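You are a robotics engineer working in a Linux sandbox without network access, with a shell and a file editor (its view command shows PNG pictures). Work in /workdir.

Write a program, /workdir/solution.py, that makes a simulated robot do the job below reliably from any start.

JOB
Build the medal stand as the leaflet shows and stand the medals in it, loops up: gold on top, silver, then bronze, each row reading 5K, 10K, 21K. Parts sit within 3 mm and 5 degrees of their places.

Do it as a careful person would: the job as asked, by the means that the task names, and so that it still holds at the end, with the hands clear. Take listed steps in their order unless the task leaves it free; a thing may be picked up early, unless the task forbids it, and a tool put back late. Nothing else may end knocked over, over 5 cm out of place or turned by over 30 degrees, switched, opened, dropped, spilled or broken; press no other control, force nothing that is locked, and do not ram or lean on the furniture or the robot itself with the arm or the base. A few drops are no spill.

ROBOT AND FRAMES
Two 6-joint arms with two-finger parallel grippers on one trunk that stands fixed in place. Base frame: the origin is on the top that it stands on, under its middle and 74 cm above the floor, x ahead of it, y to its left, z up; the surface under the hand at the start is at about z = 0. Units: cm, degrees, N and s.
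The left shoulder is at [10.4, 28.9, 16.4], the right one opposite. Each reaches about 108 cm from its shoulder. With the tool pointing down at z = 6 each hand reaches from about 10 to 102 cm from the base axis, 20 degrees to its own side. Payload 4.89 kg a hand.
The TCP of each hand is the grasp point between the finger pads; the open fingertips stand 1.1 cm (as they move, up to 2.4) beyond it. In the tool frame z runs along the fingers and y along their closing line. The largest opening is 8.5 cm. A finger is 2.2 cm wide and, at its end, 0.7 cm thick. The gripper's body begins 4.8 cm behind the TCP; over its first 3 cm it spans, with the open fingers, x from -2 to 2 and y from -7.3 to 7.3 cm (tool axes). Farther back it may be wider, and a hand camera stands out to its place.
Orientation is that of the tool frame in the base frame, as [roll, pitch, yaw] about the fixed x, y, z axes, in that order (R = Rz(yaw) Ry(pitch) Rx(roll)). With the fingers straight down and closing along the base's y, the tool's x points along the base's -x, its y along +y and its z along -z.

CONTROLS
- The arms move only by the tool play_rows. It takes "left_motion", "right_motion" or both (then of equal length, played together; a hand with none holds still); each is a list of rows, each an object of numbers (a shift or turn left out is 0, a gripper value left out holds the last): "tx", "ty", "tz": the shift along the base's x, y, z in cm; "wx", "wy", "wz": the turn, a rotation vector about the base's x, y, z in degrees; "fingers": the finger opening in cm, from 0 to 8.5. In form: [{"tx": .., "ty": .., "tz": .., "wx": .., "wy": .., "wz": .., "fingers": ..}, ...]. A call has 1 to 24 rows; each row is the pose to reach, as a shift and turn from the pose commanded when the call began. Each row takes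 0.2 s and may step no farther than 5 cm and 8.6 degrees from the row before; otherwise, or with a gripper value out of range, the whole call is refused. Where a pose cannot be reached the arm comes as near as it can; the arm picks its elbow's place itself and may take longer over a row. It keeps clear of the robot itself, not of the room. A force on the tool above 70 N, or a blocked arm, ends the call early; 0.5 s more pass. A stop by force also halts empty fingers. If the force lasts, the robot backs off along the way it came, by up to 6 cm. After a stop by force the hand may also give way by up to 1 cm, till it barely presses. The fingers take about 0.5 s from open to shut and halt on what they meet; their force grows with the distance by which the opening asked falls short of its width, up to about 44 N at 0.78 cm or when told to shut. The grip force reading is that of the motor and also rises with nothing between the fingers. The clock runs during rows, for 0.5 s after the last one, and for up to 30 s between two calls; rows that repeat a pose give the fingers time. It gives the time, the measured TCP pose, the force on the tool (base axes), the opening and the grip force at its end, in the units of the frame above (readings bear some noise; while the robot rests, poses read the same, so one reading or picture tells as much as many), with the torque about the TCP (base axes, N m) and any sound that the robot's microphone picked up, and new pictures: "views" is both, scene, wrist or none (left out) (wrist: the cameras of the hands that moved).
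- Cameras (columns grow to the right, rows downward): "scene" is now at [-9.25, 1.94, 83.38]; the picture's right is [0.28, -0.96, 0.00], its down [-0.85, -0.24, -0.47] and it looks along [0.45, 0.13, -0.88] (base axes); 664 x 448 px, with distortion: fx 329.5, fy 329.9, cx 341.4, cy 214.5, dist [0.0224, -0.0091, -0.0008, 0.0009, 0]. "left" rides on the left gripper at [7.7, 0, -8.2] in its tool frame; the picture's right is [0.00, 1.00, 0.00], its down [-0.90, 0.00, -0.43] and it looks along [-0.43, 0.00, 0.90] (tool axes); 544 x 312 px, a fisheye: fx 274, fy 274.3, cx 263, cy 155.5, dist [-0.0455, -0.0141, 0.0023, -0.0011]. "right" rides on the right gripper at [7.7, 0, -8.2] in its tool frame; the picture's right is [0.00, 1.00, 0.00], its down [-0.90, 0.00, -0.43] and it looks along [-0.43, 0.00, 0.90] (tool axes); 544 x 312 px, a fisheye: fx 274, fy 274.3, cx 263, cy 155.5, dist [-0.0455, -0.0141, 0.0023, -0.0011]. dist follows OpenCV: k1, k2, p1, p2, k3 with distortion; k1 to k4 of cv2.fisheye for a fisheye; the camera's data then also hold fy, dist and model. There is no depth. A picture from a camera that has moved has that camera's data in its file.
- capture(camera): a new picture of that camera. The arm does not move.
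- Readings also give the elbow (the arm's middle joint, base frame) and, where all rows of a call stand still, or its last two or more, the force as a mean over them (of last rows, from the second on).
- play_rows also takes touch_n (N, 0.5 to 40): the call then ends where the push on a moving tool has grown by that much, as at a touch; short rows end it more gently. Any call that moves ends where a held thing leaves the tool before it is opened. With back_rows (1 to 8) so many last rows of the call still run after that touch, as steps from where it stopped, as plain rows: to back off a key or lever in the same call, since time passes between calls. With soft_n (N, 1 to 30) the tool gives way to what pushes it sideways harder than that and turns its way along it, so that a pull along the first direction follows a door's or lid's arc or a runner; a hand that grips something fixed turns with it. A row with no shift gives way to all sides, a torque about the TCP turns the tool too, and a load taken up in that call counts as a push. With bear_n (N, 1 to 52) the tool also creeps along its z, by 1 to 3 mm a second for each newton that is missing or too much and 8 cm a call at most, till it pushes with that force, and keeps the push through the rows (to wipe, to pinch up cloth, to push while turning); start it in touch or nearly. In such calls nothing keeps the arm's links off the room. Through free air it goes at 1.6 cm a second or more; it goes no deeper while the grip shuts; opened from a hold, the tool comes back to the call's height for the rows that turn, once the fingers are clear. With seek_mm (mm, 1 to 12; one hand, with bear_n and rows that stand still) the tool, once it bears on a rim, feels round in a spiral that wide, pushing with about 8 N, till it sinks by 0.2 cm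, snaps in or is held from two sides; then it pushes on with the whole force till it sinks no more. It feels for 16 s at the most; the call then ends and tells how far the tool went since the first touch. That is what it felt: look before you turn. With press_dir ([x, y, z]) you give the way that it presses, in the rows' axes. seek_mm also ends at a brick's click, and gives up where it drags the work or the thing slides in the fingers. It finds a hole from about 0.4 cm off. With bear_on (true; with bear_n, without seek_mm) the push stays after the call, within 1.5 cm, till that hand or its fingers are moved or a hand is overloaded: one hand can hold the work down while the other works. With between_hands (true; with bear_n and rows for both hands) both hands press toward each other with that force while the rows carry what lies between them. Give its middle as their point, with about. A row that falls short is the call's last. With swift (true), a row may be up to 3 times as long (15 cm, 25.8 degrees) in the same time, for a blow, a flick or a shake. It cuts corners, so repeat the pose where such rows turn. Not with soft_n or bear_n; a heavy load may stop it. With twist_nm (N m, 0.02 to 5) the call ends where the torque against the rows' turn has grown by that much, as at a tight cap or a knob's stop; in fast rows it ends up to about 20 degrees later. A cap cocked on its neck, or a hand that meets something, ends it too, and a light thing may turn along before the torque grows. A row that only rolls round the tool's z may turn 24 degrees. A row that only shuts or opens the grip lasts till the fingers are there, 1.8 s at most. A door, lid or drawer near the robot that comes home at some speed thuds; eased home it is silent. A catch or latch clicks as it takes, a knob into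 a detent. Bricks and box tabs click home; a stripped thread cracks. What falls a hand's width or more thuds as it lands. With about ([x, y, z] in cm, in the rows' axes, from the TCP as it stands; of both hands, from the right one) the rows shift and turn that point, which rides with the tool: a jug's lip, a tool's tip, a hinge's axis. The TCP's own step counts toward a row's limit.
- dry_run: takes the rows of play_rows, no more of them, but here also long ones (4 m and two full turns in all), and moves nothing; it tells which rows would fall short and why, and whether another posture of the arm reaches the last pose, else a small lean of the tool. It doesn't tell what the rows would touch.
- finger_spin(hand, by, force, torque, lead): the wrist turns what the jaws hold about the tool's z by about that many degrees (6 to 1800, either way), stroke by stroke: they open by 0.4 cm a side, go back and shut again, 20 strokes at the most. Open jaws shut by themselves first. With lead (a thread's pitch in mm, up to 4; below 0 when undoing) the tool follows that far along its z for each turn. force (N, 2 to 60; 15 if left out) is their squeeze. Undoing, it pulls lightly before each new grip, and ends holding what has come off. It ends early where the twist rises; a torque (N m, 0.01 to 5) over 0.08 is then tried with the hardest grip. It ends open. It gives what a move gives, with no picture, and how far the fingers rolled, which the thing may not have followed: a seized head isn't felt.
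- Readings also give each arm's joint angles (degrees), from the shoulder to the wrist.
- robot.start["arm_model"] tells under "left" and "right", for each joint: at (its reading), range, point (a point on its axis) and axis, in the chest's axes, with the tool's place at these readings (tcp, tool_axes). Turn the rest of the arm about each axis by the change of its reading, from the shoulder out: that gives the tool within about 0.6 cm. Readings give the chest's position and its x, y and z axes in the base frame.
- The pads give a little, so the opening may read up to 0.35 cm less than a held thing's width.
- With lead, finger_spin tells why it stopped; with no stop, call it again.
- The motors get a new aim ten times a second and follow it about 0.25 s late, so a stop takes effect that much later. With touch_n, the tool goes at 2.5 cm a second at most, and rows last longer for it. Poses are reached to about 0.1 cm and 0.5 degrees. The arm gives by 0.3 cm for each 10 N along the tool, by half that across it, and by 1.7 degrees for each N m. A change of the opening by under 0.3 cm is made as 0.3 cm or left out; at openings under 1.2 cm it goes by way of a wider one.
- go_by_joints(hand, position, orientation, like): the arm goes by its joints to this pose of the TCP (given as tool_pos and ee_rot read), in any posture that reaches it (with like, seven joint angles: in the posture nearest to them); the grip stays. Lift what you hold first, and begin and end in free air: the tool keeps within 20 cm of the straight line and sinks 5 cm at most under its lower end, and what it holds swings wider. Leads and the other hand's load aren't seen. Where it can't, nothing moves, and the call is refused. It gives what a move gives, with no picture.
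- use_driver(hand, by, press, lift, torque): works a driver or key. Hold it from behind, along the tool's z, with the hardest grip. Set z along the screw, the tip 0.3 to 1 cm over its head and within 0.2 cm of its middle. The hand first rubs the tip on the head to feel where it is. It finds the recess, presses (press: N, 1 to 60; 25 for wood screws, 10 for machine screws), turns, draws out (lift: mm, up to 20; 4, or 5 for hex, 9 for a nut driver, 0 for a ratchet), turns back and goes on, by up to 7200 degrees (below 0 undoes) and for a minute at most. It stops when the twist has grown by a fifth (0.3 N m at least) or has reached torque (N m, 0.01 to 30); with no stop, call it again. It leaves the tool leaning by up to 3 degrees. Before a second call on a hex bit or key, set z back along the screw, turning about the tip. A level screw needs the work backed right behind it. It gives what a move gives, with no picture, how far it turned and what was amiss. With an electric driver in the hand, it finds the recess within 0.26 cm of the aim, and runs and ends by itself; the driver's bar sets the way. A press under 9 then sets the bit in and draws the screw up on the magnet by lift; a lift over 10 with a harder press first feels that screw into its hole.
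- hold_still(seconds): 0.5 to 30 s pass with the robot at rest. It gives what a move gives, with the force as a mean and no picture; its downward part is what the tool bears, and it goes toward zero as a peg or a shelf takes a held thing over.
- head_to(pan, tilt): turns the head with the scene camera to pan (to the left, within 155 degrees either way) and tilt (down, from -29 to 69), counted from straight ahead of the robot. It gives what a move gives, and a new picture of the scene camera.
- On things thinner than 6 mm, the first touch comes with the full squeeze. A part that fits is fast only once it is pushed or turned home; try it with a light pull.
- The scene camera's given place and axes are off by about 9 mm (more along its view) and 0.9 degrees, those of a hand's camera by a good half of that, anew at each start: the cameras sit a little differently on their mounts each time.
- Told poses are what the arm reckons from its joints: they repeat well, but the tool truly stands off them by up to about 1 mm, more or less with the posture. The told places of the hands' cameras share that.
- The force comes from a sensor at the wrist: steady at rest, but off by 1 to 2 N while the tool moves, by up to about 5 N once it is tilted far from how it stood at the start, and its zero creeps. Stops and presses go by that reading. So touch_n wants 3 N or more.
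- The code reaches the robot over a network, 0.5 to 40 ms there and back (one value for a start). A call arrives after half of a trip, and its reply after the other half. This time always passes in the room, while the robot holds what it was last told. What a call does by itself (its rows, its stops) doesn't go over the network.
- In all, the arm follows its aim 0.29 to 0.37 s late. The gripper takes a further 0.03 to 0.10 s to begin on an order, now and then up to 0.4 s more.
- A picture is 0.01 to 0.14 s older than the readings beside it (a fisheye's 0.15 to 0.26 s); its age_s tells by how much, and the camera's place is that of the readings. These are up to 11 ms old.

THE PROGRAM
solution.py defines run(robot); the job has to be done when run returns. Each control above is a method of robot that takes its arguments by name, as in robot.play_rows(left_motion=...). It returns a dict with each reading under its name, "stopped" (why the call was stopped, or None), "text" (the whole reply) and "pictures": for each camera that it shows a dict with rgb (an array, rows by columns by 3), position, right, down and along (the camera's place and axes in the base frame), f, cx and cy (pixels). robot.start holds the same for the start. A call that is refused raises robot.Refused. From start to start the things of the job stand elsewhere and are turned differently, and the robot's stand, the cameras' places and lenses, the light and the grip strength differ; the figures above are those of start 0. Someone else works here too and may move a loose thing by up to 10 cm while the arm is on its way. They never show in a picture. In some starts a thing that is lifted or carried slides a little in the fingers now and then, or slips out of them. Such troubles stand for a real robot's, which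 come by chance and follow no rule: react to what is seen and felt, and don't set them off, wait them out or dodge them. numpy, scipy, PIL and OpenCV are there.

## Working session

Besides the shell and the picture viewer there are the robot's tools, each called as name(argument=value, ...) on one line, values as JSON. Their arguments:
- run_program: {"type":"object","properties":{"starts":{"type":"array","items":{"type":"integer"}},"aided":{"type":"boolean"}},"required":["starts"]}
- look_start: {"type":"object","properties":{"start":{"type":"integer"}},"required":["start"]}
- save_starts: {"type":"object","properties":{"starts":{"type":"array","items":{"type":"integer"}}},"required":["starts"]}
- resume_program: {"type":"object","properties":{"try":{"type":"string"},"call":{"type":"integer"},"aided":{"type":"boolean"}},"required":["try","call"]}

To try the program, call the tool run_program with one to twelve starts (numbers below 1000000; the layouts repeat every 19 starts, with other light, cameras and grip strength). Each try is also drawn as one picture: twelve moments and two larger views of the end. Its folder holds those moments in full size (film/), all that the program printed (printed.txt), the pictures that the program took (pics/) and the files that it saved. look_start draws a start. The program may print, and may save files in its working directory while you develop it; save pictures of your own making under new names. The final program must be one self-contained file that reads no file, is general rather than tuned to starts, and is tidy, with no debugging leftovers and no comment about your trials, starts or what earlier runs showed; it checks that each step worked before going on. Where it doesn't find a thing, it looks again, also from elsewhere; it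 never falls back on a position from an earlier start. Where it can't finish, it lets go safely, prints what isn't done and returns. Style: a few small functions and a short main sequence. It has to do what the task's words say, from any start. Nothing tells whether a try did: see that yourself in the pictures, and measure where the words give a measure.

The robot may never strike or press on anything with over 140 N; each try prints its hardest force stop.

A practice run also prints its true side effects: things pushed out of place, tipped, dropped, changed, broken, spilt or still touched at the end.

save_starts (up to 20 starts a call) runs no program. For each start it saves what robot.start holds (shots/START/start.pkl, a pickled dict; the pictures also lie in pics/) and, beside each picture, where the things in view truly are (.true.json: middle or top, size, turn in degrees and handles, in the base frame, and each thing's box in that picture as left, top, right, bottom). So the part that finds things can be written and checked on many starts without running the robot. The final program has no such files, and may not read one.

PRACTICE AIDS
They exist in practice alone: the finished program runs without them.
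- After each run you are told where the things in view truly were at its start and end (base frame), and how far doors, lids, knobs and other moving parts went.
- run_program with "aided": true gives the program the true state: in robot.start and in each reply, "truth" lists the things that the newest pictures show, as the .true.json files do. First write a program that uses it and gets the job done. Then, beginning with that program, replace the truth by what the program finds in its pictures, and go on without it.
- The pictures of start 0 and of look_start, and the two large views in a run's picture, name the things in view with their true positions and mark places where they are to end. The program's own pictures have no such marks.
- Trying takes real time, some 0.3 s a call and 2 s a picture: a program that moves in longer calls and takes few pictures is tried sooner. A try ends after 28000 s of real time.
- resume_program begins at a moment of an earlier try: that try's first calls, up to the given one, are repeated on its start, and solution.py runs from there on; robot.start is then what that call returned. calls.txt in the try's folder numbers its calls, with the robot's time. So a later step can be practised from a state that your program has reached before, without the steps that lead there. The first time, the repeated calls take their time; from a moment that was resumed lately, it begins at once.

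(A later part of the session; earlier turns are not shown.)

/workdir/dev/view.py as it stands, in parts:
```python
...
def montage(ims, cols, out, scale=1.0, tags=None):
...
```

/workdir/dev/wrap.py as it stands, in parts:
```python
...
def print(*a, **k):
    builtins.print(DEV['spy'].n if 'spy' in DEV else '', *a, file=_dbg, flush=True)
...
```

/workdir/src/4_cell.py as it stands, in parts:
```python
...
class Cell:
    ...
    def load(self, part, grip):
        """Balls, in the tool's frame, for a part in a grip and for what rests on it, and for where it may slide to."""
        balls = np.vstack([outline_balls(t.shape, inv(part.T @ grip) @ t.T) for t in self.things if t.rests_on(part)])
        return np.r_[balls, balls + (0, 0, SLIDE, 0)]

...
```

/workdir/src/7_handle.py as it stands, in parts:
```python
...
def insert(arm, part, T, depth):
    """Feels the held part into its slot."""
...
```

```bash
cd /workdir && cat src/7_handle.py; cat dev/wrap.py dev/e7.py
```

```text
# ---------------------------------------------------------------- choosing grips

HOVER, LIFT, SNUG = 7, 3, 0.25


class Grip:
    """A tool pose in a part's frame, from where the fingertips are; the width that it holds; how awkward it is."""

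    def __init__(self, tips, width, cost):
        self.T, self.width, self.cost = tips @ flat(0, 0, -fingertips(width)), width, cost
        self.opening = width + (0.8 if 2 < width < 3 else 1.2)


def face_grips(shape):
    for (i, (x, z, angle)), tilt, flip in itertools.product(enumerate(shape.holds), (0, 12, -12, 24, -24, 36, -36), (0, 180)):
        tips = pose((x, 0, z), angle * Y) @ flat(0, 0, 1.1 * abs(np.sin(np.radians(tilt))), flip) @ pose(turn=tilt * Y) @ DOWN
        yield Grip(tips, shape.thickness, abs(tilt) / 30 + 0.5 * (i > 0))


def rim_grips(shape):
    for (x, z, angle, width), face, tilt, flip in itertools.product(shape.pinches, (90, -90), (0, 25, -25, 50, -50), (90, -90)):
        tips = pose((x, 0, z), -angle * Y) @ pose(turn=face * X) @ flat(0, 0, 0, flip) @ pose(turn=tilt * Y)
        yield Grip(tips @ flat(0, 0, 0.5 if tilt else min(shape.thickness / 2, 0.5)), width, 0.5 + abs(tilt) / 50 + abs(x) / 8)


def backed(T, distance=HOVER):
    return T @ flat(0, 0, -distance)


def room_at(cell, arm, part, T, grip):
    """The room that an arm has to hold a part at this pose, and to come and go."""
    tool = T @ grip.T
    room = -1 if tool[2, 2] > -0.3 else cell.clearance(
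        arm, [arm.joints(P) for P in (tool, backed(tool), raised(tool, HOVER))], partner=NOTHING, part=part)
    if room > 0:
        fingers = np.vstack([moved_balls(backed(tool, back), finger_balls(opening))
                             for back, opening in ((0, grip.width), (0, grip.opening), (1.5, grip.opening), (3, grip.opening))])
        room = min(room, 1 + 5 * box_gap(fingers, cell.boxes(part)), 3 + 15 * (fingers[:, 2] - fingers[:, 3]).min())
    return min(room, 1.5)


def best_first(options):
    return [option[1:] for option in sorted(options, key=lambda option: -option[0])]


def picks(cell, part):
    """The arms and grips with which a part can be taken up, and their room."""
    found = [(room_at(cell, arm, part, part.T, grip), arm, grip) for arm in cell.arms
             for grip in (*face_grips(part.shape), *rim_grips(part.shape))]
    return best_first((room - grip.cost, arm, grip, room) for room, arm, grip in found if room > 0)


def hover(seat, yaw, grip):
    return raised(seat.at(yaw) @ grip.T, seat.depth + 2.5)


def direct_ways(cell, part, seat, options):
    """Arms, grips and ways round by which one hand can take a part to a seat."""
    yaws = (0,) if any(t.holder is part for t in cell.things) else seat.yaws
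    found = [(min(room, room_at(cell, arm, part, seat.at(yaw), grip)), arm, grip, yaw)
             for arm, grip, room in options for yaw in yaws if grip.width == part.shape.thickness]
    for arm, grip, yaw in best_first((room - grip.cost + 0.3 * (arm is cell.active) - yaw / 900, arm, grip, yaw)
                                     for room, arm, grip, yaw in found if room > 0)[:12]:
        if cell.route(arm, raised(part.T @ grip.T, LIFT), hover(seat, yaw, grip), cell.load(part, grip.T), NOTHING, part):
            yield arm, grip, yaw


# ---------------------------------------------------------------- handling parts

def take(cell, arm, part, grip):
    """Takes up a part from the hovering hand."""
    goal = part.T @ grip.T
    arm.move(backed(goal, 3), step=2, rest=0)
    arm.move(goal, step=0.4, touch_n=5)
    short = -(inv(goal) @ arm.T)[2, 3]
    if short < 0.6:
        arm.play([arm.T] * 2, 0)
    print(' take', round(short, 2), arm.width)
    if abs(arm.width - grip.width) > 0.3:
        arm.play([arm.T] * 2, grip.opening)
        arm.move(backed(arm.T), step=1.5)
        raise Astray('the fingers did not get hold of it')
    off = inv(goal) @ arm.T
    part.place, part.holder, arm.gripped = inv(grip.T @ flat(off[0, 3], 0, off[2, 3])), arm, arm.width
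    arm.move(raised(arm.T, LIFT), step=0.6, rest=0)


def let_go(arm, part, T, holder, opening):
    part.put(T, holder)
    arm.gripped = 0
    arm.play([arm.T] * 2, opening)
    arm.move(backed(arm.T), step=1.5, rest=0)


def feel(arm, part, T, rim):
    """Lowers the held part from above a rim toward a pose; tells how far above that pose it touches."""
    goal = T @ inv(part.place)
    below = rim + 0.4 - (arm.T - goal)[2, 3]
    if below > -0.5:
        arm.play(line(arm.T, raised(arm.T, max(below, 0.2)), 0.7) + [raised(goal, rim + 0.4)] * 2)
    else:
        arm.move(raised(goal, rim + 0.6), step=0.4, touch_n=5)
    arm.move(raised(goal, -0.3), step=0.12, rest=0, touch_n=3.5)
    return (arm.T - goal)[2, 3]


NUDGES = [(x * 0.12, y * 0.12) for y in (0, -1, 1, -2, 2) for x in (0, -1, 1, -2, 2)]


def insert(arm, part, T, depth):
    """Feels the held part into its slot."""
    heights = {(0, 0): feel(arm, part, T, depth)}
    if heights[0, 0] > SNUG:
        slid = feel(arm, part, T @ flat(0.45, 0.45), max(depth, min(heights[0, 0], SLIDE) + depth)) - depth
        print(' slid', round(slid, 2))
        if slid > 0.15:
            part.put(raised(part.T, -slid), arm)
            heights = {(0, 0): feel(arm, part, T, depth)}
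    best = (0, 0)
    while heights[best] > SNUG and len(heights) < 13:
        nudge = min((n for n in NUDGES if n not in heights), key=lambda n: norm(np.subtract(n, best)) + 0.1 * norm(n))
        heights[nudge] = feel(arm, part, T @ flat(*nudge), depth)
        if heights[nudge] < max(SNUG, heights[best] - 0.25):
            best = nudge
    print(' insert', {k: round(float(v), 2) for k, v in heights.items()})
    if heights[best] > SNUG and feel(arm, part, T @ flat(*best), depth) > SNUG + 0.1:
        arm.play([arm.T] * 3, bear_n=8, seek_mm=7, press_dir=[0, 0, -1])
        print(' seek', (inv(T) @ part.T)[:3, 3].round(2))


def put(cell, arm, part, grip, seat, yaw):
    """Carries the held part to its seat and leaves it there."""
    for attempt in range(3):
        if not cell.go(arm, hover(seat, yaw, grip)):
            raise Trouble(f'there is no clear way for the {part.name}')
        if not seat.holder or look_at(cell, cell.shoot(arm), seat.holder) or attempt == 2:
            break
        cell.go(arm, raised(arm.T, 15))
        find_moved(cell, seat.holder.root)
    if seat.depth:
        insert(arm, part, seat.at(yaw), seat.depth)
    else:
        feel(arm, part, seat.at(yaw), 0)
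    let_go(arm, part, seat.at(0), seat.holder, grip.opening)


def reach(cell, part, options):
    """Brings a hand over a part by the first of these ways that is open."""
    for way in options:
        arm, grip = way[:2]
        cell.use(arm)
        if cell.go(arm, backed(part.T @ grip.T), grip.opening):
            return way


def bring(cell, part, seat):
    """Moves a part to a seat."""
    confirmed = None
    for _ in range(4):
        way = reach(cell, part, direct_ways(cell, part, seat, picks(cell, part)))
        if not way:
            raise Trouble(f'no hand can take the {part.name} to its place')
        arm, grip, yaw = way
        print(part.name, arm.name, turn_of(grip.T @ DOWN).round(), yaw)
        if look_at(cell, cell.shoot(arm), part) or confirmed:
            break
        before = part.middle
        find_moved(cell, part.root)
        confirmed = norm(part.middle - before) < 0.4
    take(cell, arm, part, grip)
    put(cell, arm, part, grip, seat, yaw)


def free_spots(cell, part, upright=np.eye(4)):
    """Seats on the bare table with room for a part, those in the middle of it first."""
    boxes, found = cell.boxes(part), []
    for x, y, yaw in itertools.product(range(16, 57, 5), range(-65, 66, 5), range(0, 180, 30)):
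        T = flat(x, y, 0, yaw) @ upright
        balls = outline_balls(part.shape, T)
        if balls[:, 0].min() > 10 and balls[:, 0].max() < 62 and box_gap(balls, boxes) > 2 \
                and min(norm(balls[:, :2] - arm.foot[:2], axis=1).min() for arm in cell.arms) > 16:
            found.append((-norm((x - 35, y)), Seat(None, T)))
    return [seat for seat, in best_first(found)]


def can_bring(cell, part, seat):
    return any(direct_ways(cell, part, seat, picks(cell, part)))


def can_bring_later(cell, steps, part, T, seat):
    """Whether a part could be brought from a pose on the table to its seat once these steps are done."""
    before = [(t, t.T, t.holder) for t in [part] + [earlier for earlier, _ in steps]]
    for earlier, its_seat in steps:
        earlier.put(its_seat.at(0), its_seat.holder)
    part.put(T, None)
    possible = can_bring(cell, part, seat)
    for t, place, holder in before:
        t.put(place, holder)
    return possible


def lay_out_rails(cell, steps):
    """Moves each rail that the sides would cut off from the arms to a better place on the table."""
    for i, (part, seat) in enumerate(steps):
        if part.shape is RAIL and not can_bring_later(cell, steps[:i], part, part.T, seat):
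            spot = next((spot for spot in free_spots(cell, part)
                         if can_bring_later(cell, steps[:i], part, spot.at(0), seat) and can_bring(cell, part, spot)), None)
            print('relay', spot and spot.place[:2, 3], spot and yaw_of(spot.place))
            if spot:
                bring(cell, part, spot)


# ---------------------------------------------------------------- the job

def leaflet_steps(kit):
    """The parts and their seats in the leaflet's order: sides, title plate, rails, then gold, silver and bronze."""
    base, medals = kit.base, {t.name: t for t in kit.medals}
    return ([(side, Seat(base, flat(x, 1.5, 1, 90), 1, (0,))) for side, x in zip(kit.sides, (-11, 11))]
            + [(kit.plate, Seat(base, flat(0, -8.5, 1), 1))]
            + [(rail, Seat(base, flat(0, y, z), 1.4)) for rail, y, z in zip(kit.rails, (-3.5, 1.5, 6.5), (3.7, 6.7, 9.7))]
            + [(medals[f'{metal} {race} medal'], Seat(rail, flat(x, 0, 1.3), 1.5))
               for metal, rail in zip(METALS, kit.rails[::-1]) for race, x in zip(MEDALS, COLUMNS)])


import pickle, traceback, time, builtins
_dbg = open('dbg.txt', 'w')
np.set_printoptions(suppress=True, linewidth=200)
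def print(*a, **k):
    builtins.print(DEV['spy'].n if 'spy' in DEV else '', *a, file=_dbg, flush=True)
DEV = dict(shots=[], events=[], truth=None)
class Spy:
    def __init__(s, robot):
        s.r, s.start, s.Refused, s.n = robot, robot.start, robot.Refused, 0
        DEV['truth'] = robot.start.get('truth'); DEV['spy'] = s; s.last = robot.start
    def __getattr__(s, name):
        def call(**kw):
            out = getattr(s.r, name)(**kw); s.n += 1
            if name != 'dry_run':
                if 'clock' in out: s.last = out
                if out.get('truth') is not None and out.get('pictures'): DEV['truth'] = out['truth']
                DEV['events'].append((s.n, name, {k: (v[-1], len(v)) if 'motion' in k else v for k, v in kw.items()}, out['text']))
            return out
        return call
_shoot = Cell.shoot
def shoot(self, arm):
    shot = _shoot(self, arm)
    import sys
    DEV['shots'].append(dict(n=DEV['spy'].n, by=sys._getframe(1).f_code.co_name, pic=shot.lens, arm=arm.name, mount=arm.mount.copy(), truth=DEV['truth'],
                             arms={a.name: (a.T.copy(), a.width) for a in self.arms},
                             tag=DEV.get('tag'), things=[(t.name, t.T.copy(), getattr(t.holder, 'name', None)) for t in self.things]))
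    return shot
Cell.shoot = shoot
def dump():
    DEV['start'] = {k: v for k, v in DEV['spy'].start.items() if k != 'pictures'}
    pickle.dump({k: v for k, v in DEV.items() if k != 'spy'}, open('log.pkl', 'wb'))

def truth_of(part):
    key = {'5K': 'round', '10K': 'six sided', '21K': 'square'}
    w = part.name.split()
    name = f'{key[w[1]]} {w[0]} medal' if 'K' in part.name else part.name
    return [t for t in DEV['truth'] or [] if name in t['name'] and ('sided' in t['name']) == ('sided' in name)]

RNG = np.random.default_rng()
DROP = set()
_go = Cell.go
def go(self, arm, goal, fingers=None):
    part = self.held(arm)
    if part in DROP:
        DROP.discard(part)
        poses = self.route(arm, arm.T, goal, self.load(part, inv(part.place)))
        k = RNG.integers(1, len(poses))
        print('DROP at', k, len(poses), poses[k][:3, 3].round(1))
        arm.gripped = 0
        rows = arm.rows((poses[1:] + [goal] * 3)[:k + 2])
        if len(rows) > 24:
            arm.play(poses[1:k - 10]); rows = arm.rows((poses[1:] + [goal] * 3)[k - 11:k + 2])
        for r in rows[-3:]: r['fingers'] = part.shape.thickness + 2.5
        arm.read(self.robot.play_rows(**{arm.name + '_motion': rows}))
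        raise Astray('dropped')
    return _go(self, arm, goal, fingers)
Cell.go = go

def dataset(cell, part):
    arm = part.holder if isinstance(part.holder, Arm) else cell.active
    arm.gripped = 0
    spot = part.middle * (1, 1, 0) + 2 * Z
    cell.things.remove(part); part.holder = None
    print('LOST', part.name, spot.round(1))
    arm.move(raised(arm.T, 5), 1.2)
    DEV['tag'] = ('wide', part.name, spot)
    cell.views(spot, *(around(spot, 10, 30, b + np.array([0, -25, 25])) for b in (0, 120, 240)))
    t = truth_of(part)
    if not t:
        DEV['truth'] = cell.robot.capture(camera='scene').get('truth'); t = truth_of(part)
    print('TRUTH', t)
    if t:
        known = [u.middle for u in cell.things if u.shape is part.shape]
        c = np.array(max(t, key=lambda u: min([norm(k - u['centre']) for k in known] + [99]))['centre'])
        if c[2] > -5:
            DEV['tag'] = ('close', part.name, c)
            cell.views(c, *(around(c, 8, 21, b + np.array([0, -25, 25])) for b in (60, 180, 300)))
    DEV['tag'] = None

_insert = insert
def insert(arm, part, T, depth):
    if '5K' in part.name:
        a = RNG.uniform(-8, 8); print('TILT', round(a, 1)); DEV['tilt'] = a
        T = T @ flat(0, 0, 2.5) @ pose(turn=a * Y) @ flat(0, 0, -2.5)
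    _insert(arm, part, T, depth)

def run(robot):
    cell, kit = Cell(Spy(robot)), Kit()
    try:
        for arm in cell.arms:
            arm.move(raised(arm.T, max(0, 42 - arm.T[2, 3])), 1.2)
        survey(cell, kit)
        read_medals(cell, kit)
        steps = leaflet_steps(kit)
        lay_out_rails(cell, steps)
        DROP.update(RNG.choice(kit.medals, 4, replace=False))
        for part, seat in steps:
            try:
                bring(cell, part, seat)
                DEV['tag'] = ('check', part.name, DEV.pop('tilt', 0))
                front = yaw_of(seat.at(0)) - 90
                bearings = [front + a for a in (0, -20, 20)] + ([front + 180 + a for a in (0, -20, 20)] if part.shape is SIDE else [])
                if not cell.view(part.middle, *around(part.middle, 14, 17, bearings), *around(part.middle, 14, 22, bearings)): print('NO VIEW')
                DEV['tag'] = None
            except Astray as e:
                print('ASTRAY', e)
                dataset(cell, part)
                if part.shape in (SIDE, RAIL): break
        cell.park(cell.active)
        DEV['truth'] = cell.robot.capture(camera='scene').get('truth')
    except Exception:
        print(traceback.format_exc())
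    finally:
        dump()
```

```bash
cd /workdir && cat dev/off.py dev/plan.py dev/show.py dev/view.py dev/t12.py dev/t13.py; ls runs; ls runs/010_start0 runs/010_start0/film
```

```text
import glob,pickle,sys,time,os
sys.path.insert(0,'/workdir/dev')
for f in sorted(glob.glob('/workdir/src/[1-7]*.py')): exec(compile(open(f).read(),f,'exec'))
from view import montage
np.set_printoptions(precision=3,suppress=True,linewidth=170)
class Fake:
    Refused=Exception
    def __init__(s,start): s.start=start
    def dry_run(s,**k): return dict(text='every row is in reach')
def load(run):
    L=pickle.load(open(run+'/log.pkl','rb'))
    cell=Cell(Fake(L['start'])); shots=[]
    for s in L['shots']:
        for a in cell.arms: a.T,a.width=s['arms'][a.name]
        arm=[a for a in cell.arms if a.name==s['arm']][0]
        sh=Shot(s['pic'],arm,cell.other(arm)); sh.log=s; shots.append(sh)
    return L,cell,shots
def truth_T(t):
    n=t['name']; x,y,_=t['centre']; z=t['foot_top_z'][0]
    return flat(x,y,z,t['yaw']+(90 if 'side' in n and 'sided' not in n else 0))
def shape_of(n):
    for k,v in (('base',BASE),('stepped',SIDE),('rail',RAIL),('title',PLATE),('round',MEDALS['5K']),('six',MEDALS['10K']),('square',MEDALS['21K'])):
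        if k in n: return v
def overlay(shot,things,scale=2,only=None):
    im=cv2.resize((255*(shot.lens['rgb']/255.)**0.7).astype(np.uint8),None,fx=scale,fy=scale,interpolation=cv2.INTER_CUBIC)
    for t in only or things:
        e=placed_edges(t,shot.edges_of(t,things))
        if len(e):
            for p in shot.project(e[:,:3]): cv2.circle(im,tuple(np.round((p+0.5)*scale-0.5).astype(int)),1,(0,255,0),-1)
    return im
def err(T,U):
    D=inv(U)@T; return np.r_[D[:3,3],turn_of(D)]
def shp(n):
    for k,v in (('base',BASE),('side rack',SIDE_RACK),('medal rack',MEDAL_RACK),('side',SIDE),('rail',RAIL),('title',PLATE),('leaflet',LEAFLET),*MEDALS.items()):
        if k in n: return v
_src=open('/workdir/dev/e5.py').read(); exec(_src[_src.index('def truth_things'):_src.index('def run')])
SURVEYS=sorted(glob.glob('/workdir/runs/008_*'))+['/workdir/runs/006_start1','/workdir/runs/006_start3']
def scene_of(shot):
    "things of a logged shot, with holders"
    raw=shot.log['things']; things=[Thing(n,shp(n) or LEAFLET,T.copy()) for n,T,h in raw]
    arms={'left':None,'right':None}
    for t,(n,T,h) in zip(things,raw):
        if h in arms: t.held=True
        elif h:
            c=[u for u in things if u.name==h]
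            t.put(T,min(c,key=lambda u:norm((inv(u.T)@T)[1:3,3]-(0,1.3))))
    shot.arm.mount=shot.log['mount'].copy()
    return things
def terr(t,truth):
    c=apply(t.T,(0,0,t.shape.height/2)); u=min(truth,key=lambda u:norm(np.array(u['centre'])-c)); return (c-u['centre'])@t.T[:3,:3]
exec(open('/workdir/dev/off.py').read())
import json
def setup(st):
    start=pickle.load(open(f'/workdir/shots/{st}/start.pkl','rb'))
    tr=json.load(open(glob.glob(f'/workdir/shots/{st}/pics/*scene*.true.json')[0])); tr=tr if isinstance(tr,list) else tr['things']
    cell,kit=Cell(Fake(start)),Kit()
    base,srack,sides,rails,mrack,plate,medals=truth_things(tr)
    kit.base.place,kit.side_rack.place,kit.medal_rack.place=base.T,srack.T,mrack.T
    if len(rails)<3: rails.append(Thing('',RAIL,flat(30,48,0,0)))
    for a,b in zip(kit.rails,rails): a.place=b.T
    for t,n in zip(kit.medals,['silver 10K','gold 5K','bronze 21K','gold 10K','bronze 5K','silver 21K','bronze 10K','gold 21K','silver 5K']): t.name,t.shape=n+' medal',MEDALS[n.split()[1]]
    front=max(np.r_[apply(base.T,[(x,y,0) for x in(-14.5,14.5) for y in (-10,10)]),apply(mrack.T,[(x,y,0) for x in(-10,10) for y in (-10,10)])][:,0])
    cell.things=kit.all+[Thing('leaflet',LEAFLET,flat(front+4,base.T[1,3]-5,0,0))]
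    for a in cell.arms: a.width=1.6; a.T=a.body(PARKED+(a.inward*90,0,0,0,0,0))[0]
    return cell,kit
steps_of=leaflet_steps
if __name__=='__main__':
  for st in eval(sys.argv[1]):
    cell,kit=setup(st); out=[]; t0=time.time()
    bring=lambda cell,part,spot: part.put(spot.at(0),None)
    lay_out_rails(cell,steps_of(kit))
    for part,seat in steps_of(kit):
        w=next(direct_ways(cell,part,seat,picks(cell,part)),None)
        if w:
            arm,grip,yaw=w; cell.active=arm
            r=cell.route(arm, raised(part.T @ grip.T, LIFT), hover(seat, yaw, grip), cell.load(part, grip.T), None, part)
            out.append(f"{arm.name[0]}{grip.cost:.1f}h{max(T[2,3] for T in r):.0f}" if r else 'PARTNER')
        else: out.append('NONE')
        part.put(seat.at(0),seat.holder)
    print(st,*out,f'{time.time()-t0:.0f}s',flush=True)
import sys,pickle
sys.path.insert(0,'dev')
from view import montage
L=pickle.load(open(sys.argv[1]+'/log.pkl','rb'))
idx=eval(sys.argv[2]) if len(sys.argv)>2 else range(len(L['shots']))
S=[L['shots'][i] for i in idx]
montage([s['pic']['rgb'] for s in S],int(sys.argv[3]) if len(sys.argv)>3 else 3,'pics/m.png',float(sys.argv[4]) if len(sys.argv)>4 else 1,[f"{i} {s['arm']} {s['by']}" for i,s in zip(idx,S)])
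import cv2, numpy as np, pickle
def montage(ims, cols, out, scale=1.0, tags=None):
    ims=[cv2.resize(np.ascontiguousarray(i),None,fx=scale,fy=scale,interpolation=cv2.INTER_CUBIC) for i in ims]
    if tags:
        for i,t in zip(ims,tags): cv2.putText(i,str(t),(5,18),cv2.FONT_HERSHEY_SIMPLEX,0.6,(255,255,0),2)
    h=max(i.shape[0] for i in ims); w=max(i.shape[1] for i in ims)
    rows=(len(ims)+cols-1)//cols
    M=np.zeros((rows*h,cols*w,3),np.uint8)
    for k,i in enumerate(ims):
        if i.ndim==2: i=np.dstack([i]*3)
        M[k//cols*h:k//cols*h+i.shape[0],k%cols*w:k%cols*w+i.shape[1]]=i
    cv2.imwrite(out,M[:,:,::-1])
exec(open('/workdir/dev/off.py').read())
import re,ast
def parse(text):
    d={}
    for l in text.split('\n'):
        if ':' in l:
            k,v=l.split(':',1)
            try: d[k]=ast.literal_eval(v.strip())
            except Exception: d[k]=v
    return d
def toolT(d,a):
    T=pose(d[a+'_tool_pos']); T[:3,:3]=Rotation.from_euler('xyz',d[a+'_ee_rot'],degrees=True).as_matrix(); return T
if __name__=='__main__':
  for run in sys.argv[1:]:
    L=pickle.load(open(run+'/log.pkl','rb')); ev={e[0]:e for e in L['events']}
    S=L['shots']
    for i,s in enumerate(S[:-1]):
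        held=[(n,T) for n,T,h in s['things'] if h in ('left','right')]
        if held and 'medal' not in held[0][0] and s['n']+2 in ev:
            a=s['arm']; place=inv(s['arms'][a][0])@held[0][1]
            k=[j for j,(n,T,h) in enumerate(s['things']) if h in ('left','right')][0]
            seat=S[i+1]['things'][k][1]
            d0=parse(ev[s['n']+1][3]); d=parse(ev[s['n']+2][3]); T=toolT(d,a)
            e=err(T@place,seat); F=np.array(d[a+'_force'])-d0[a+'_force']; M=np.array(d[a+'_torque'])-d0[a+'_torque']
            F=F@seat[:3,:3]; M=M@seat[:3,:3]*100; tcp=apply(inv(seat),T[:3,3])
            print(run[9:],held[0][0][:5],e.round(2),'F',F.round(1),'contact x %.1f'%(tcp[0]-M[1]/F[2]),'y %.2f'%(tcp[1]+M[0]/F[2]), 'cam',int(np.sign(T[:3,0]@seat[:3,0])))
exec(open('/workdir/dev/off.py').read())
rows=[]
for run in sys.argv[1:]:
    L=pickle.load(open(run+'/log.pkl','rb')); S=L['shots']
    for i,s in enumerate(S[:-1]):
        held=[(n,T) for n,T,h in s['things'] if h in ('left','right')]
        if held and s['truth']:
            n,T=held[0]; Sh=shp(n); c=apply(T,(0,0,Sh.height/2)); tool=s['arms'][s['arm']][0]
            t=min(s['truth'],key=lambda t:norm(np.array(t['centre'])-c))
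            b=[t for t in s['truth'] if 'base' in t['name']]
            if not b: continue
            B=[T for n,T,h in S[i+1]['things'] if n=='base'][0]
            dp=(c-t['centre'])@T[:3,:3]; db=(apply(B,(0,0,1))-b[0]['centre'])@T[:3,:3]
            cam=int(np.sign(tool[:3,0]@T[:3,0]))
            rows.append((n.split()[-1],cam,dp,db))
            if n=='side': print(run[9:],cam,dp.round(2),db.round(2))
for k in ('side','plate','rail','medal'):
    for cam in (-1,1):
        r=[x for x in rows if x[0]==k and x[1]==cam]
        if r: print(k,cam,len(r),'part',np.median([x[2] for x in r],0).round(2),'base',np.median([x[3] for x in r],0).round(2),'diff',np.median([x[2]-x[3] for x in r],0).round(2),np.std([x[2]-x[3] for x in r],0).round(2))
002_start1
003_start15
004_start2
005_start2
006_start1
006_start3
007_start3
008_start0
008_start10
008_start11
008_start2
008_start4
008_start5
008_start6
008_start7
008_start8
008_start9
009_start0
009_start10
009_start2
009_start4
009_start6
009_start7
009_start8
009_start9
010_start0
010_start1
010_start11
010_start12
010_start13
010_start14
010_start15
010_start16
010_start17
010_start5
runs/010_start0:
calls.txt
dbg.txt
film
film.png
log.pkl
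pics
printed.txt
solution.py

runs/010_start0/film:
00_0s.png
01_28s.png
02_69s.png
03_93s.png
04_131s.png
05_190s.png
06_255s.png
07_367s.png
08_458s.png
09_567s.png
10_786s.png
11_797s.png
```

```bash
cd /workdir && for s in 0 1 5 11 12 13 14 15 16 17; do echo == $s; grep -A3 -E "^[0-9]+ side" runs/010_start$s/dbg.txt | head -0; awk '/ side (left|right)/{f=1} /title plate/{f=0} f' runs/010_start$s/dbg.txt | cut -c1-330; done
```

```text
== 0
73 side left [  0.  -0. 180.] 0
74   look side rack 0.46 [ 0.13 -0.01  0.03]
77  take 0.06 1.2
83   look base 0.67 [ 0.07 -0.05  0.06]
87  slid 0.0
111  insert {(0, 0): 1.03, (-0.12, 0.0): 0.82, (0.12, 0.0): 0.86, (0.0, -0.12): 0.84, (0.0, 0.12): 0.71, (-0.12, 0.12): 0.9, (0.12, 0.12): 1.11, (0.0, 0.24): 1.03, (-0.12, 0.24): 1.08, (0.12, 0.24): 1.02, (-0.24, 0.12): 0.89, (0.24, 0.12): 0.91, (-0.12, -0.12): 0.85}
114  seek [ 0.57  0.46 -0.11]
121 side left [ 0. -0.  0.] 0
122   look side rack 0.6 [-0.08 -0.   -0.01]
125  take 0.07 1.2
130   look base 0.73 [-0.54  0.11 -0.04]
134  slid 0.05
158  insert {(0, 0): 0.99, (-0.12, 0.0): 0.92, (0.12, 0.0): 1.01, (0.0, -0.12): 0.84, (0.0, 0.12): 1.02, (-0.12, -0.12): 0.95, (0.12, -0.12): 1.05, (-0.12, 0.12): 0.97, (0.12, 0.12): 1.0, (-0.24, 0.0): 0.94, (0.24, 0.0): 0.98, (0.0, -0.24): 1.01, (0.0, 0.24): 1.02}
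161  seek [-0.24 -0.1  -0.02]
== 1
== 5
== 11
72 side left [  0.  -0. 180.] 0
73   look side rack 0.69 [-0.02  0.04 -0.01]
76  take -0.04 1.2
83   look base 0.96 [0.03 0.   0.07]
85  insert {(0, 0): -0.02}
93 side left [ 0. -0.  0.] 0
94   look side rack 0.66 [-0.04 -0.11 -0.01]
97  take 0.08 1.2
101   look base 0.92 [-0.   -0.1  -0.02]
105  slid -0.01
129  insert {(0, 0): 0.94, (-0.12, 0.0): 0.9, (0.12, 0.0): 0.97, (0.0, -0.12): 0.95, (0.0, 0.12): 0.95, (-0.12, -0.12): 0.94, (0.12, -0.12): 0.94, (-0.12, 0.12): 0.89, (0.12, 0.12): 0.92, (-0.24, 0.0): 0.88, (0.24, 0.0): 1.0, (0.0, -0.24): 0.99, (0.0, 0.24): 1.03}
== 12
80 side left [ 0. -0.  0.] 0
81   look side rack 0.62 [ 0.02 -0.02 -0.03]
84  take 0.03 1.2
88   look base 0.96 [0.09 0.01 0.01]
92  slid 0.02
94  insert {(0, 0): 0.98, (-0.12, 0.0): 0.03}
101 side left [ 0. -0.  0.] 0
102   look side rack 0.69 [ 0.    0.02 -0.01]
105  take -0.0 1.2
110   look base 0.91 [-0.02 -0.04  0.02]
112  insert {(0, 0): 0.03}
== 13
71 side left [ 0. -0.  0.] 0
72   look side rack 0.71 [ 0.05  0.01 -0.01]
75  take 0.08 1.19
80   look base 0.96 [0.02 0.09 0.01]
84  slid 0.07
86  insert {(0, 0): 1.02, (-0.12, 0.0): 0.04}
94 side left [ 0. -0.  0.] 0
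95   look side rack 0.6 [ 0.01 -0.   -0.02]
98  take 0.05 1.19
103   look base 0.95 [-0.01  0.01  0.02]
107  slid 0.01
131  insert {(0, 0): 0.96, (-0.12, 0.0): 0.86, (0.12, 0.0): 0.97, (0.0, -0.12): 0.98, (0.0, 0.12): 0.96, (-0.12, -0.12): 0.8, (0.12, -0.12): 0.97, (-0.12, 0.12): 0.92, (0.12, 0.12): 1.01, (-0.24, 0.0): 0.94, (0.24, 0.0): 0.97, (0.0, -0.24): 1.02, (0.0, 0.24): 1.01}
134  seek [-0.22 -0.01 -0.01]
== 14
72 side left [ 0. -0.  0.] 0
73   look side rack 0.72 [-0.03  0.04 -0.  ]
76  take 0.05 1.2
81   look base 0.94 [ 0.01  0.04 -0.05]
85  slid 0.05
87  insert {(0, 0): 0.99, (-0.12, 0.0): 0.04}
95 side left [ 0. -0.  0.] 0
96   look side rack 0.58 [-0.01 -0.01 -0.01]
99  take 0.03 1.2
104   look base 0.88 [ 0.   -0.01  0.06]
108  slid 0.02
110  insert {(0, 0): 0.97, (-0.12, 0.0): -0.02}
== 15
80 side left [ 0. -0.  0.] 0
81   look side rack 0.76 [ 0.01 -0.    0.02]
84  take 0.03 1.21
88   look base 0.96 [0.02 0.06 0.03]
90  insert {(0, 0): 0.02}
97 side left [ 0. -0.  0.] 0
98   look side rack 0.51 [ 0.04 -0.02 -0.02]
101  take -0.01 1.21
105   look base 0.76 [ 0.06 -0.02 -0.01]
109  slid 0.01
115  insert {(0, 0): 0.97, (-0.12, 0.0): 0.96, (0.12, 0.0): 0.98, (0.0, -0.12): 0.02}
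== 16
70 side left [  0.  -0. 180.] 0
71   look side rack 0.67 [0.05 0.03 0.01]
74  take -0.03 1.2
80   look base 0.68 [ 0.02 -0.15  0.06]
84  slid -0.02
86  insert {(0, 0): 0.98, (-0.12, 0.0): -0.0}
94 side left [ 0. -0.  0.] 0
95   look side rack 0.63 [ 0.05 -0.04  0.  ]
98  take -0.03 1.2
103   look base 0.95 [ 0.01  0.12 -0.04]
107  slid 0.02
131  insert {(0, 0): 0.99, (-0.12, 0.0): 0.95, (0.12, 0.0): 1.0, (0.0, -0.12): 1.04, (0.0, 0.12): 0.92, (-0.12, -0.12): 0.98, (0.12, -0.12): 1.03, (-0.12, 0.12): 0.94, (0.12, 0.12): 1.01, (-0.24, 0.0): 0.89, (0.24, 0.0): 1.03, (0.0, -0.24): 1.04, (0.0, 0.24): 1.03}
== 17
70 side left [ 0. -0.  0.] 0
71   look side rack 0.69 [0.06 0.03 0.03]
74  take 0.02 1.2
79   look base 0.94 [-0.04  0.02  0.04]
83  slid 0.03
107  insert {(0, 0): 1.01, (-0.12, 0.0): 1.02, (0.12, 0.0): 1.02, (0.0, -0.12): 1.02, (0.0, 0.12): 1.01, (-0.12, -0.12): 0.97, (0.12, -0.12): 0.99, (-0.12, 0.12): 1.01, (0.12, 0.12): 1.0, (-0.24, 0.0): 0.35, (-0.24, -0.12): 0.4, (-0.24, 0.12): 0.55, (-0.24, -0.24): 1.33}
110  seek [-0.01  0.08 -0.32]
118 side left [ 0. -0.  0.] 0
119   look side rack 0.63 [ 0.03  0.01 -0.02]
122  take -0.02 1.2
127   look base 0.56 [-0.02 -0.08  0.  ]
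131  slid -0.03
155  insert {(0, 0): 1.0, (-0.12, 0.0): 0.99, (0.12, 0.0): 0.96, (0.0, -0.12): 0.95, (0.0, 0.12): 0.99, (-0.12, -0.12): 0.91, (0.12, -0.12): 0.91, (-0.12, 0.12): 0.92, (0.12, 0.12): 1.0, (-0.24, 0.0): 0.31, (-0.24, -0.12): 0.32, (-0.24, 0.12): 1.19, (-0.24, -0.24): 0.41}
```

```bash
cd /workdir && python3 dev/t13.py runs/010_start{0,11,12,13,14,15,16,17}; cat runs/010_start0/printed.txt | head; cat runs/010_start5/dbg.txt; cat runs/010_start1/dbg.txt; tail -30 runs/010_start15/dbg.txt
```

```text
start0 1 [ 0.15  0.03 -0.02] [-0.01  0.06  0.06]
start0 -1 [0.03 0.06 0.01] [ 0.09 -0.02  0.02]
start11 1 [-0.05 -0.02  0.01] [-0.05  0.08  0.08]
start11 -1 [-0.04  0.03  0.03] [-0.06 -0.02  0.06]
start12 -1 [ 0.04 -0.02  0.05] [ 0.08  0.04 -0.  ]
start12 -1 [-0.03  0.    0.  ] [ 0.06 -0.01  0.02]
start13 -1 [ 0.08 -0.04  0.  ] [ 0.07 -0.03  0.01]
start13 -1 [ 0.01  0.04 -0.  ] [ 0.09 -0.02  0.03]
start14 -1 [-0.15 -0.03 -0.02] [ 0.02  0.03 -0.03]
start14 -1 [-0.14 -0.04  0.03] [0.01 0.02 0.03]
start15 -1 [-0.05 -0.06  0.06] [-0.03 -0.01  0.04]
start15 -1 [ 0.06 -0.04  0.08] [ 0.03 -0.04  0.02]
start16 1 [ 0.01 -0.01  0.05] [ 0.15 -0.03  0.06]
start16 -1 [ 0.07 -0.05  0.11] [ 0.02 -0.04  0.03]
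start17 -1 [-0.17  0.06  0.01] [0.01 0.11 0.02]
start17 -1 [-0.16  0.05  0.04] [0.03 0.09 0.02]
side -1 13 part [-0.03 -0.02  0.03] base [ 0.03 -0.01  0.02] diff [-0.06 -0.02  0.  ] [0.08 0.05 0.03]
side 1 3 part [ 0.01 -0.01  0.01] base [-0.01  0.06  0.06] diff [ 0.   -0.02 -0.07] [0.12 0.05 0.03]
plate -1 7 part [-0.03 -0.04  0.08] base [-0.09 -0.    0.08] diff [ 0.05 -0.06  0.  ] [0.06 0.05 0.03]
rail -1 20 part [ 0.01 -0.01  0.04] base [-0.07 -0.02  0.07] diff [ 0.05  0.01 -0.03] [0.11 0.05 0.1 ]
rail 1 2 part [-0.02 -0.04 -0.02] base [-0.07 -0.06  0.05] diff [ 0.05  0.01 -0.07] [0.05 0.03 0.01]
medal -1 34 part [ 0.   -0.02  0.02] base [-0.02 -0.02  0.03] diff [ 0.    0.02 -0.02] [0.07 0.07 0.05]
31 base 7 0.97
61 base 7 0.97
61  locate side rack 0.87 [29.7 42. ]
61  locate medal rack 0.81 [ 33.5 -11.3]
61  locate rail 0.87 [51.4 66.4]
61  locate rail 0.91 [45.  56.6]
61  locate rail 0.92 [35.1 51.4]
69 medals 2 [4 0 8 1 6 5 7 2 3] [0.92 0.89 0.84 0.94 0.92 0.9  0.91 0.92 0.92]
69 relay [41. 15.] 90.0
72 rail left [ 0. -0.  0.] 0
73   look rail 0.71 [0.04 0.04 0.03]
75  take 1.69 3.44
77 Traceback (most recent call last):
  File "solution.py", line 1135, in run
    lay_out_rails(cell, steps)
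    ~~~~~~~~~~~~~^^^^^^^^^^^^^
  File "solution.py", line 1026, in lay_out_rails
    bring(cell, part, spot)
    ~~~~~^^^^^^^^^^^^^^^^^^
  File "solution.py", line 986, in bring
    take(cell, arm, part, grip)
    ~~~~^^^^^^^^^^^^^^^^^^^^^^^
  File "solution.py", line 898, in take
    raise Astray('the fingers did not get hold of it')
<run_path>.Astray: the fingers did not get hold of it

32 base 7 0.96
62 base 7 0.95
62  locate side rack 0.9 [24.4 35.8]
62  locate medal rack 0.74 [ 17.1 -11. ]
62  locate rail 0.93 [33.  72.4]
62  locate rail 0.94 [29.2 51.3]
62  locate rail 0.89 [20.5 63.1]
70 medals 2 [4 0 8 1 6 5 7 2 3] [0.95 0.91 0.87 0.95 0.93 0.91 0.92 0.88 0.93]
70 relay [36. 15.] 90.0
74 rail left [ 0. -0.  0.] 0
75   look rail 0.75 [ 0.03 -0.03 -0.04]
78  take -0.03 2.6
87 relay [ 46. -20.] 0.0
90 rail left [ 0. -0.  0.] 0
91   look rail 0.75 [-0.    0.02 -0.07]
94  take -0.03 2.6
103 relay [ 36. -30.] 0.0
107 rail left [  0.  -0. 180.] 0
108   look rail 0.75 [-0.01  0.02 -0.02]
111  take -0.01 2.6
112 Traceback (most recent call last):
  File "solution.py", line 1135, in run
    lay_out_rails(cell, steps)
    ~~~~~~~~~~~~~^^^^^^^^^^^^^
  File "solution.py", line 1026, in lay_out_rails
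    bring(cell, part, spot)
    ~~~~~^^^^^^^^^^^^^^^^^^
  File "solution.py", line 987, in bring
    put(cell, arm, part, grip, seat, yaw)
    ~~~^^^^^^^^^^^^^^^^^^^^^^^^^^^^^^^^^^
  File "solution.py", line 951, in put
    raise Trouble(f'there is no clear way for the {part.name}')
<run_path>.Trouble: there is no clear way for the rail

80 side left [ 0. -0.  0.] 0
81   look side rack 0.76 [ 0.01 -0.    0.02]
84  take 0.03 1.21
88   look base 0.96 [0.02 0.06 0.03]
90  insert {(0, 0): 0.02}
97 side left [ 0. -0.  0.] 0
98   look side rack 0.51 [ 0.04 -0.02 -0.02]
101  take -0.01 1.21
105   look base 0.76 [ 0.06 -0.02 -0.01]
109  slid 0.01
115  insert {(0, 0): 0.97, (-0.12, 0.0): 0.96, (0.12, 0.0): 0.98, (0.0, -0.12): 0.02}
122 title plate left [ 0. -0.  0.] 0
123   look medal rack 0.54 [ 0.08 -0.    0.01]
125  take 5.05 1.64
127 ASTRAY the fingers did not get hold of it
127 LOST title plate [ 18.1 -35.6   2. ]
138 TRUTH [{'name': 'title plate', 'centre': [18.1, -35.6, 2.3], 'size': [11.0, 0.4, 3.4], 'yaw': -92.0, 'tilt': 0, 'foot_top_z': [0.6, 4.0]}]
150 rail left [ 0. -0.  0.] 0
151   look rail 0.8 [0.03 0.01 0.01]
154  take 0.05 2.6
160   look base 0.8 [-0.05  0.03  0.06]
162  insert {(0, 0): 0.22}
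170 Traceback (most recent call last):
  File "solution.py", line 1139, in run
    bring(cell, part, seat)
    ~~~~~^^^^^^^^^^^^^^^^^^
  File "solution.py", line 978, in bring
    raise Trouble(f'no hand can take the {part.name} to its place')
<run_path>.Trouble: no hand can take the rail to its place
```

```bash
cd /workdir && cat > dev/ev.py <<'E'
import pickle,sys
L=pickle.load(open(sys.argv[1]+'/log.pkl','rb'))
a,b=int(sys.argv[2]),int(sys.argv[3])
keep=sys.argv[4].split(',') if len(sys.argv)>4 else ['stopped','tool_pos','ee_rot','force','width','joint','Stopped','short']
for n,name,kw,text in L['events']:
    if a<=n<=b:
        arm='left' if 'left_motion' in kw else 'right' if 'right_motion' in kw else ''
        kw={k:({kk:round(vv,2) for kk,vv in v[0].items()},v[1]) if 'motion' in k else v for k,v in kw.items()}
        print(n,name,kw)
        if name!='capture':
            other='right' if arm=='left' else 'left'
            print('    ',' | '.join(l for l in text.split('\n') if not l.startswith((other,'chest','head')) and 'elbow' not in l))
E
python3 dev/ev.py runs/010_start5 72 77; python3 dev/ev.py runs/010_start15 120 127; python3 dev/show.py runs/010_start5 "[-1]" 1 2; cp pics/m.png pics/a.png
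```

```text
72 play_rows {'left_motion': ({'tx': -20.98, 'ty': 15.91, 'tz': -21.25, 'wx': 5.83, 'wy': -5.37, 'wz': 48.2, 'fingers': 3.4}, 17)}
     clock: 146.2 | left_tool_pos: [35.06, 51.49, 10.46] | left_ee_rot: [180.0, -0.2, 179.7] | left_force: [-0.5, -0.4, 0.3] | left_mean force: [-0.02, 0.08, -0.23] | left_torque: [0.06, -0.07, -0.01] | left_width: 3.44 | left_grip_force: 0.1 | left_joint angles: [-44.0, -21.1, 0.0, 144.1, 122.8, 90.1, -44.3] | left joints allow a turn about the tool's z of: [130.0, -220.0]
73 capture {'camera': 'left'}
74 play_rows {'left_motion': ({'tx': 0.07, 'ty': -0.05, 'tz': -4.03, 'wx': -0.0, 'wy': -0.21, 'wz': -0.03}, 3)}
     clock: 147.5 | left_tool_pos: [35.13, 51.37, 6.38] | left_ee_rot: [-179.9, 0.0, 179.7] | left_force: [-0.5, -0.3, 0.1] | left_torque: [0.06, -0.05, 0.0] | left_width: 3.44 | left_grip_force: 0.0 | left_joint angles: [-43.8, -15.1, 0.0, 148.3, 133.2, 90.0, -44.1] | left joints allow a turn about the tool's z of: [130.0, -220.0]
75 play_rows {'left_motion': ({'tx': -0.0, 'ty': 0.07, 'tz': -2.95, 'wx': 0.1, 'wy': -0.01, 'wz': -0.03}, 10), 'touch_n': 5}
     clock: 149.2 | left_tool_pos: [35.17, 51.49, 5.12] | left_ee_rot: [-179.8, 0.1, 179.7] | left_force: [-1.0, -0.1, 1.5] | left_torque: [-0.02, -0.1, -0.01] | left_width: 3.44 | left_grip_force: 0.4 | left_joint angles: [-44.1, -12.6, 0.0, 149.4, 136.6, 89.8, -44.4] | left joints allow a turn about the tool's z of: [130.0, -220.0] | stopped in row 6 (left hand): the force on the tool changed by as much as was asked; the commanded pose now lies on the row's line, as far along as the tool got
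76 play_rows {'left_motion': ({'tx': 0.0, 'ty': 0.0, 'tz': 0.0, 'wx': 0.0, 'wy': 0.0, 'wz': -0.0, 'fingers': 3.4}, 2)}
     clock: 150.3 | left_tool_pos: [35.17, 51.48, 5.13] | left_ee_rot: [-179.9, 0.1, 179.7] | left_force: [-0.6, -0.2, 0.9] | left_mean force: [-0.59, -0.12, 1.05] | left_torque: [-0.03, -0.07, -0.01] | left_width: 3.44 | left_grip_force: 0.3 | left_joint angles: [-44.0, -12.7, 0.0, 149.4, 136.8, 89.9, -44.3] | left joints allow a turn about the tool's z of: [130.0, -220.0]
77 play_rows {'left_motion': ({'tx': -0.01, 'ty': 0.01, 'tz': 7.0, 'wx': -0.0, 'wy': -0.0, 'wz': -0.0}, 7)}
     clock: 152.4 | left_tool_pos: [35.11, 51.44, 12.12] | left_ee_rot: [-180.0, 0.1, 179.7] | left_force: [-0.4, -0.2, -0.3] | left_mean force: [-0.62, -0.3, -0.13] | left_torque: [0.04, -0.05, 0.0] | left_width: 3.44 | left_grip_force: 0.0 | left_joint angles: [-44.0, -23.2, 0.0, 142.4, 119.3, 89.9, -44.3] | left joints allow a turn about the tool's z of: [130.0, -220.0]
120 capture {'camera': 'left'}
122 play_rows {'left_motion': ({'tx': -14.99, 'ty': -31.32, 'tz': -7.99, 'wx': -0.12, 'wy': 0.09, 'wz': -92.03, 'fingers': 1.6}, 18)}
     clock: 214.9 | left_tool_pos: [18.1, -35.56, 11.84] | left_ee_rot: [-179.8, 0.2, 88.1] | left_force: [-0.4, 0.4, 1.2] | left_mean force: [-0.12, -0.08, 0.98] | left_torque: [-0.03, -0.06, 0.0] | left_width: 1.64 | left_grip_force: 0.0 | left_joint angles: [71.2, 44.2, 0.0, 61.9, 106.1, 89.7, -20.7] | left joints allow a turn about the tool's z of: [150.0, -80.0]
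123 capture {'camera': 'left'}
124 play_rows {'left_motion': ({'tx': 0.04, 'ty': -0.07, 'tz': -4.05, 'wx': 0.21, 'wy': -0.16, 'wz': 0.06}, 3)}
     clock: 216.1 | left_tool_pos: [18.08, -35.57, 9.82] | left_ee_rot: [-179.8, 0.1, 88.1] | left_force: [0.2, 0.3, 0.7] | left_torque: [-0.03, 0.05, -0.01] | left_width: 1.64 | left_grip_force: 0.0 | left_joint angles: [71.2, 45.1, 0.0, 63.3, 108.5, 89.7, -20.6] | left hand out of reach, approached as far as the arm can: row 2 (row 2: the arm would meet the other arm; short by 0.7 cm and 0.0 degrees) | left joints allow a turn about the tool's z of: [120.0, 0.0]
125 play_rows {'left_motion': ({'tx': 0.06, 'ty': -0.06, 'tz': -5.03, 'wx': 0.11, 'wy': -0.16, 'wz': 0.06}, 15), 'touch_n': 5}
     clock: 216.9 | left_tool_pos: [18.08, -35.57, 9.84] | left_ee_rot: [-179.8, 0.2, 88.1] | left_force: [0.5, 0.4, 0.6] | left_torque: [-0.05, 0.08, 0.0] | left_width: 1.64 | left_grip_force: 0.0 | left_joint angles: [71.2, 45.1, 0.0, 63.3, 108.5, 89.7, -20.6] | left hand out of reach, approached as far as the arm can: row 1 (row 1: the arm would meet the other arm; short by 0.4 cm and 0.0 degrees) | left joints allow a turn about the tool's z of: [120.0, 0.0]
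126 play_rows {'left_motion': ({'tx': 0.0, 'ty': 0.0, 'tz': 0.0, 'wx': 0.0, 'wy': -0.0, 'wz': 0.0, 'fingers': 1.6}, 2)}
     clock: 217.9 | left_tool_pos: [18.08, -35.57, 9.84] | left_ee_rot: [-179.8, 0.2, 88.1] | left_force: [0.6, 0.4, 0.4] | left_mean force: [0.5, 0.38, 0.4] | left_torque: [-0.04, 0.1, -0.01] | left_width: 1.64 | left_grip_force: 0.1 | left_joint angles: [71.2, 45.1, 0.0, 63.3, 108.5, 89.7, -20.6] | left joints allow a turn about the tool's z of: [120.0, 0.0]
127 play_rows {'left_motion': ({'tx': 0.03, 'ty': 0.02, 'tz': 7.0, 'wx': 0.0, 'wy': -0.0, 'wz': 0.0}, 7)}
     clock: 219.9 | left_tool_pos: [18.09, -35.61, 16.78] | left_ee_rot: [-179.8, -0.2, 88.1] | left_force: [-0.3, 0.7, 0.5] | left_mean force: [-0.1, 0.58, 0.48] | left_torque: [-0.09, -0.04, -0.03] | left_width: 1.64 | left_grip_force: 0.0 | left_joint angles: [71.3, 42.7, 0.0, 56.9, 99.4, 89.9, -20.6] | left joints allow a turn about the tool's z of: [150.0, -190.0]
```

View /workdir/pics/a.png

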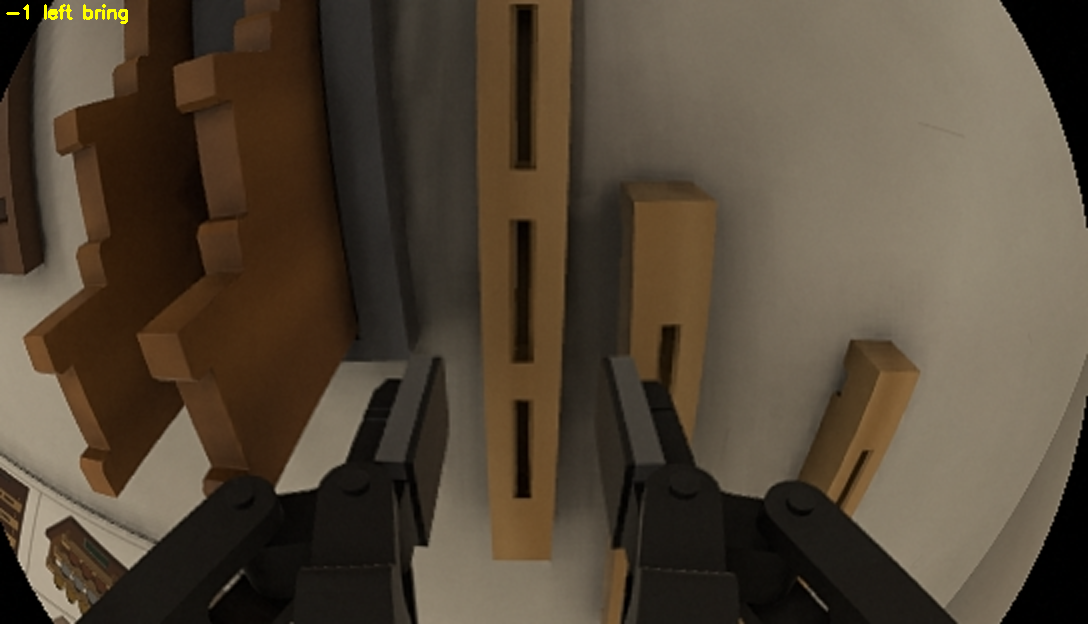

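```bash
cd /workdir && grep -H -E "ASTRAY|Trouble:|Astray:" runs/010_*/dbg.txt | grep -v dropped; grep -l "left the tool" runs/0{08,09,10}*/calls.txt; python3 - <<'E'
import pickle,glob
for r in sorted(glob.glob('runs/009_*')+glob.glob('runs/010_*')):
    L=pickle.load(open(r+'/log.pkl','rb'))
    ev=[(n,[l for l in t.split('\n') if 'left the tool' in l][0][:60]) for n,name,kw,t in L['events'] if 'left the tool' in t]
    print(r,ev)
E
grep -H "look" runs/010_*/dbg.txt | awk '{ if ($0 ~ /look/) print }' | python3 -c "
import sys,re
for l in sys.stdin:
    m=re.search(r'look (.*) ([0-9.]+) \[(.*)\]',l)
    if m and (float(m[2])<0.35 or max(abs(float(x)) for x in m[3].split())>0.4): print(l.strip())
"; ls runs/010_start5/film; python3 - <<'E'
import sys; sys.path.insert(0,'/workdir/dev')
from view import montage
import cv2,glob
f=sorted(glob.glob('/workdir/runs/010_start5/film/*'))[-3:]
montage([cv2.imread(x)[:,:,::-1] for x in f],3,'/workdir/pics/m.png',1,[x[-10:] for x in f])
E
```

```text
runs/010_start1/dbg.txt:<run_path>.Trouble: there is no clear way for the rail
runs/010_start15/dbg.txt:127 ASTRAY the fingers did not get hold of it
runs/010_start15/dbg.txt:<run_path>.Trouble: no hand can take the rail to its place
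runs/010_start17/dbg.txt:<run_path>.Trouble: there is no clear way for the silver 10K medal
runs/010_start5/dbg.txt:<run_path>.Astray: the fingers did not get hold of it
runs/009_start0 []
runs/009_start10 []
runs/009_start2 []
runs/009_start4 []
runs/009_start6 []
runs/009_start7 []
runs/009_start8 [(227, 'stopped in row 19 (left hand): the held thing left the tool;')]
runs/009_start9 [(112, 'stopped in row 5 (left hand): the held thing left the tool; ')]
runs/010_start0 []
runs/010_start1 []
runs/010_start11 []
runs/010_start12 []
runs/010_start13 []
runs/010_start14 []
runs/010_start15 []
runs/010_start16 []
runs/010_start17 []
runs/010_start5 []
runs/010_start0/dbg.txt:130   look base 0.73 [-0.54  0.11 -0.04]
runs/010_start17/dbg.txt:174   look base 0.33 [0.07 0.   0.06]
runs/010_start17/dbg.txt:285   look medal rack 0.34 [ 0.02 -0.05  0.04]
runs/010_start17/dbg.txt:293   look base 0.61 [-0.27 -0.6  -0.07]
runs/010_start17/dbg.txt:392   look base 0.23 [-0.   -0.02  0.09]
00_0s.png
01_17s.png
02_29s.png
03_46s.png
04_58s.png
05_71s.png
06_76s.png
07_89s.png
08_101s.png
09_125s.png
10_142s.png
11_152s.png
```

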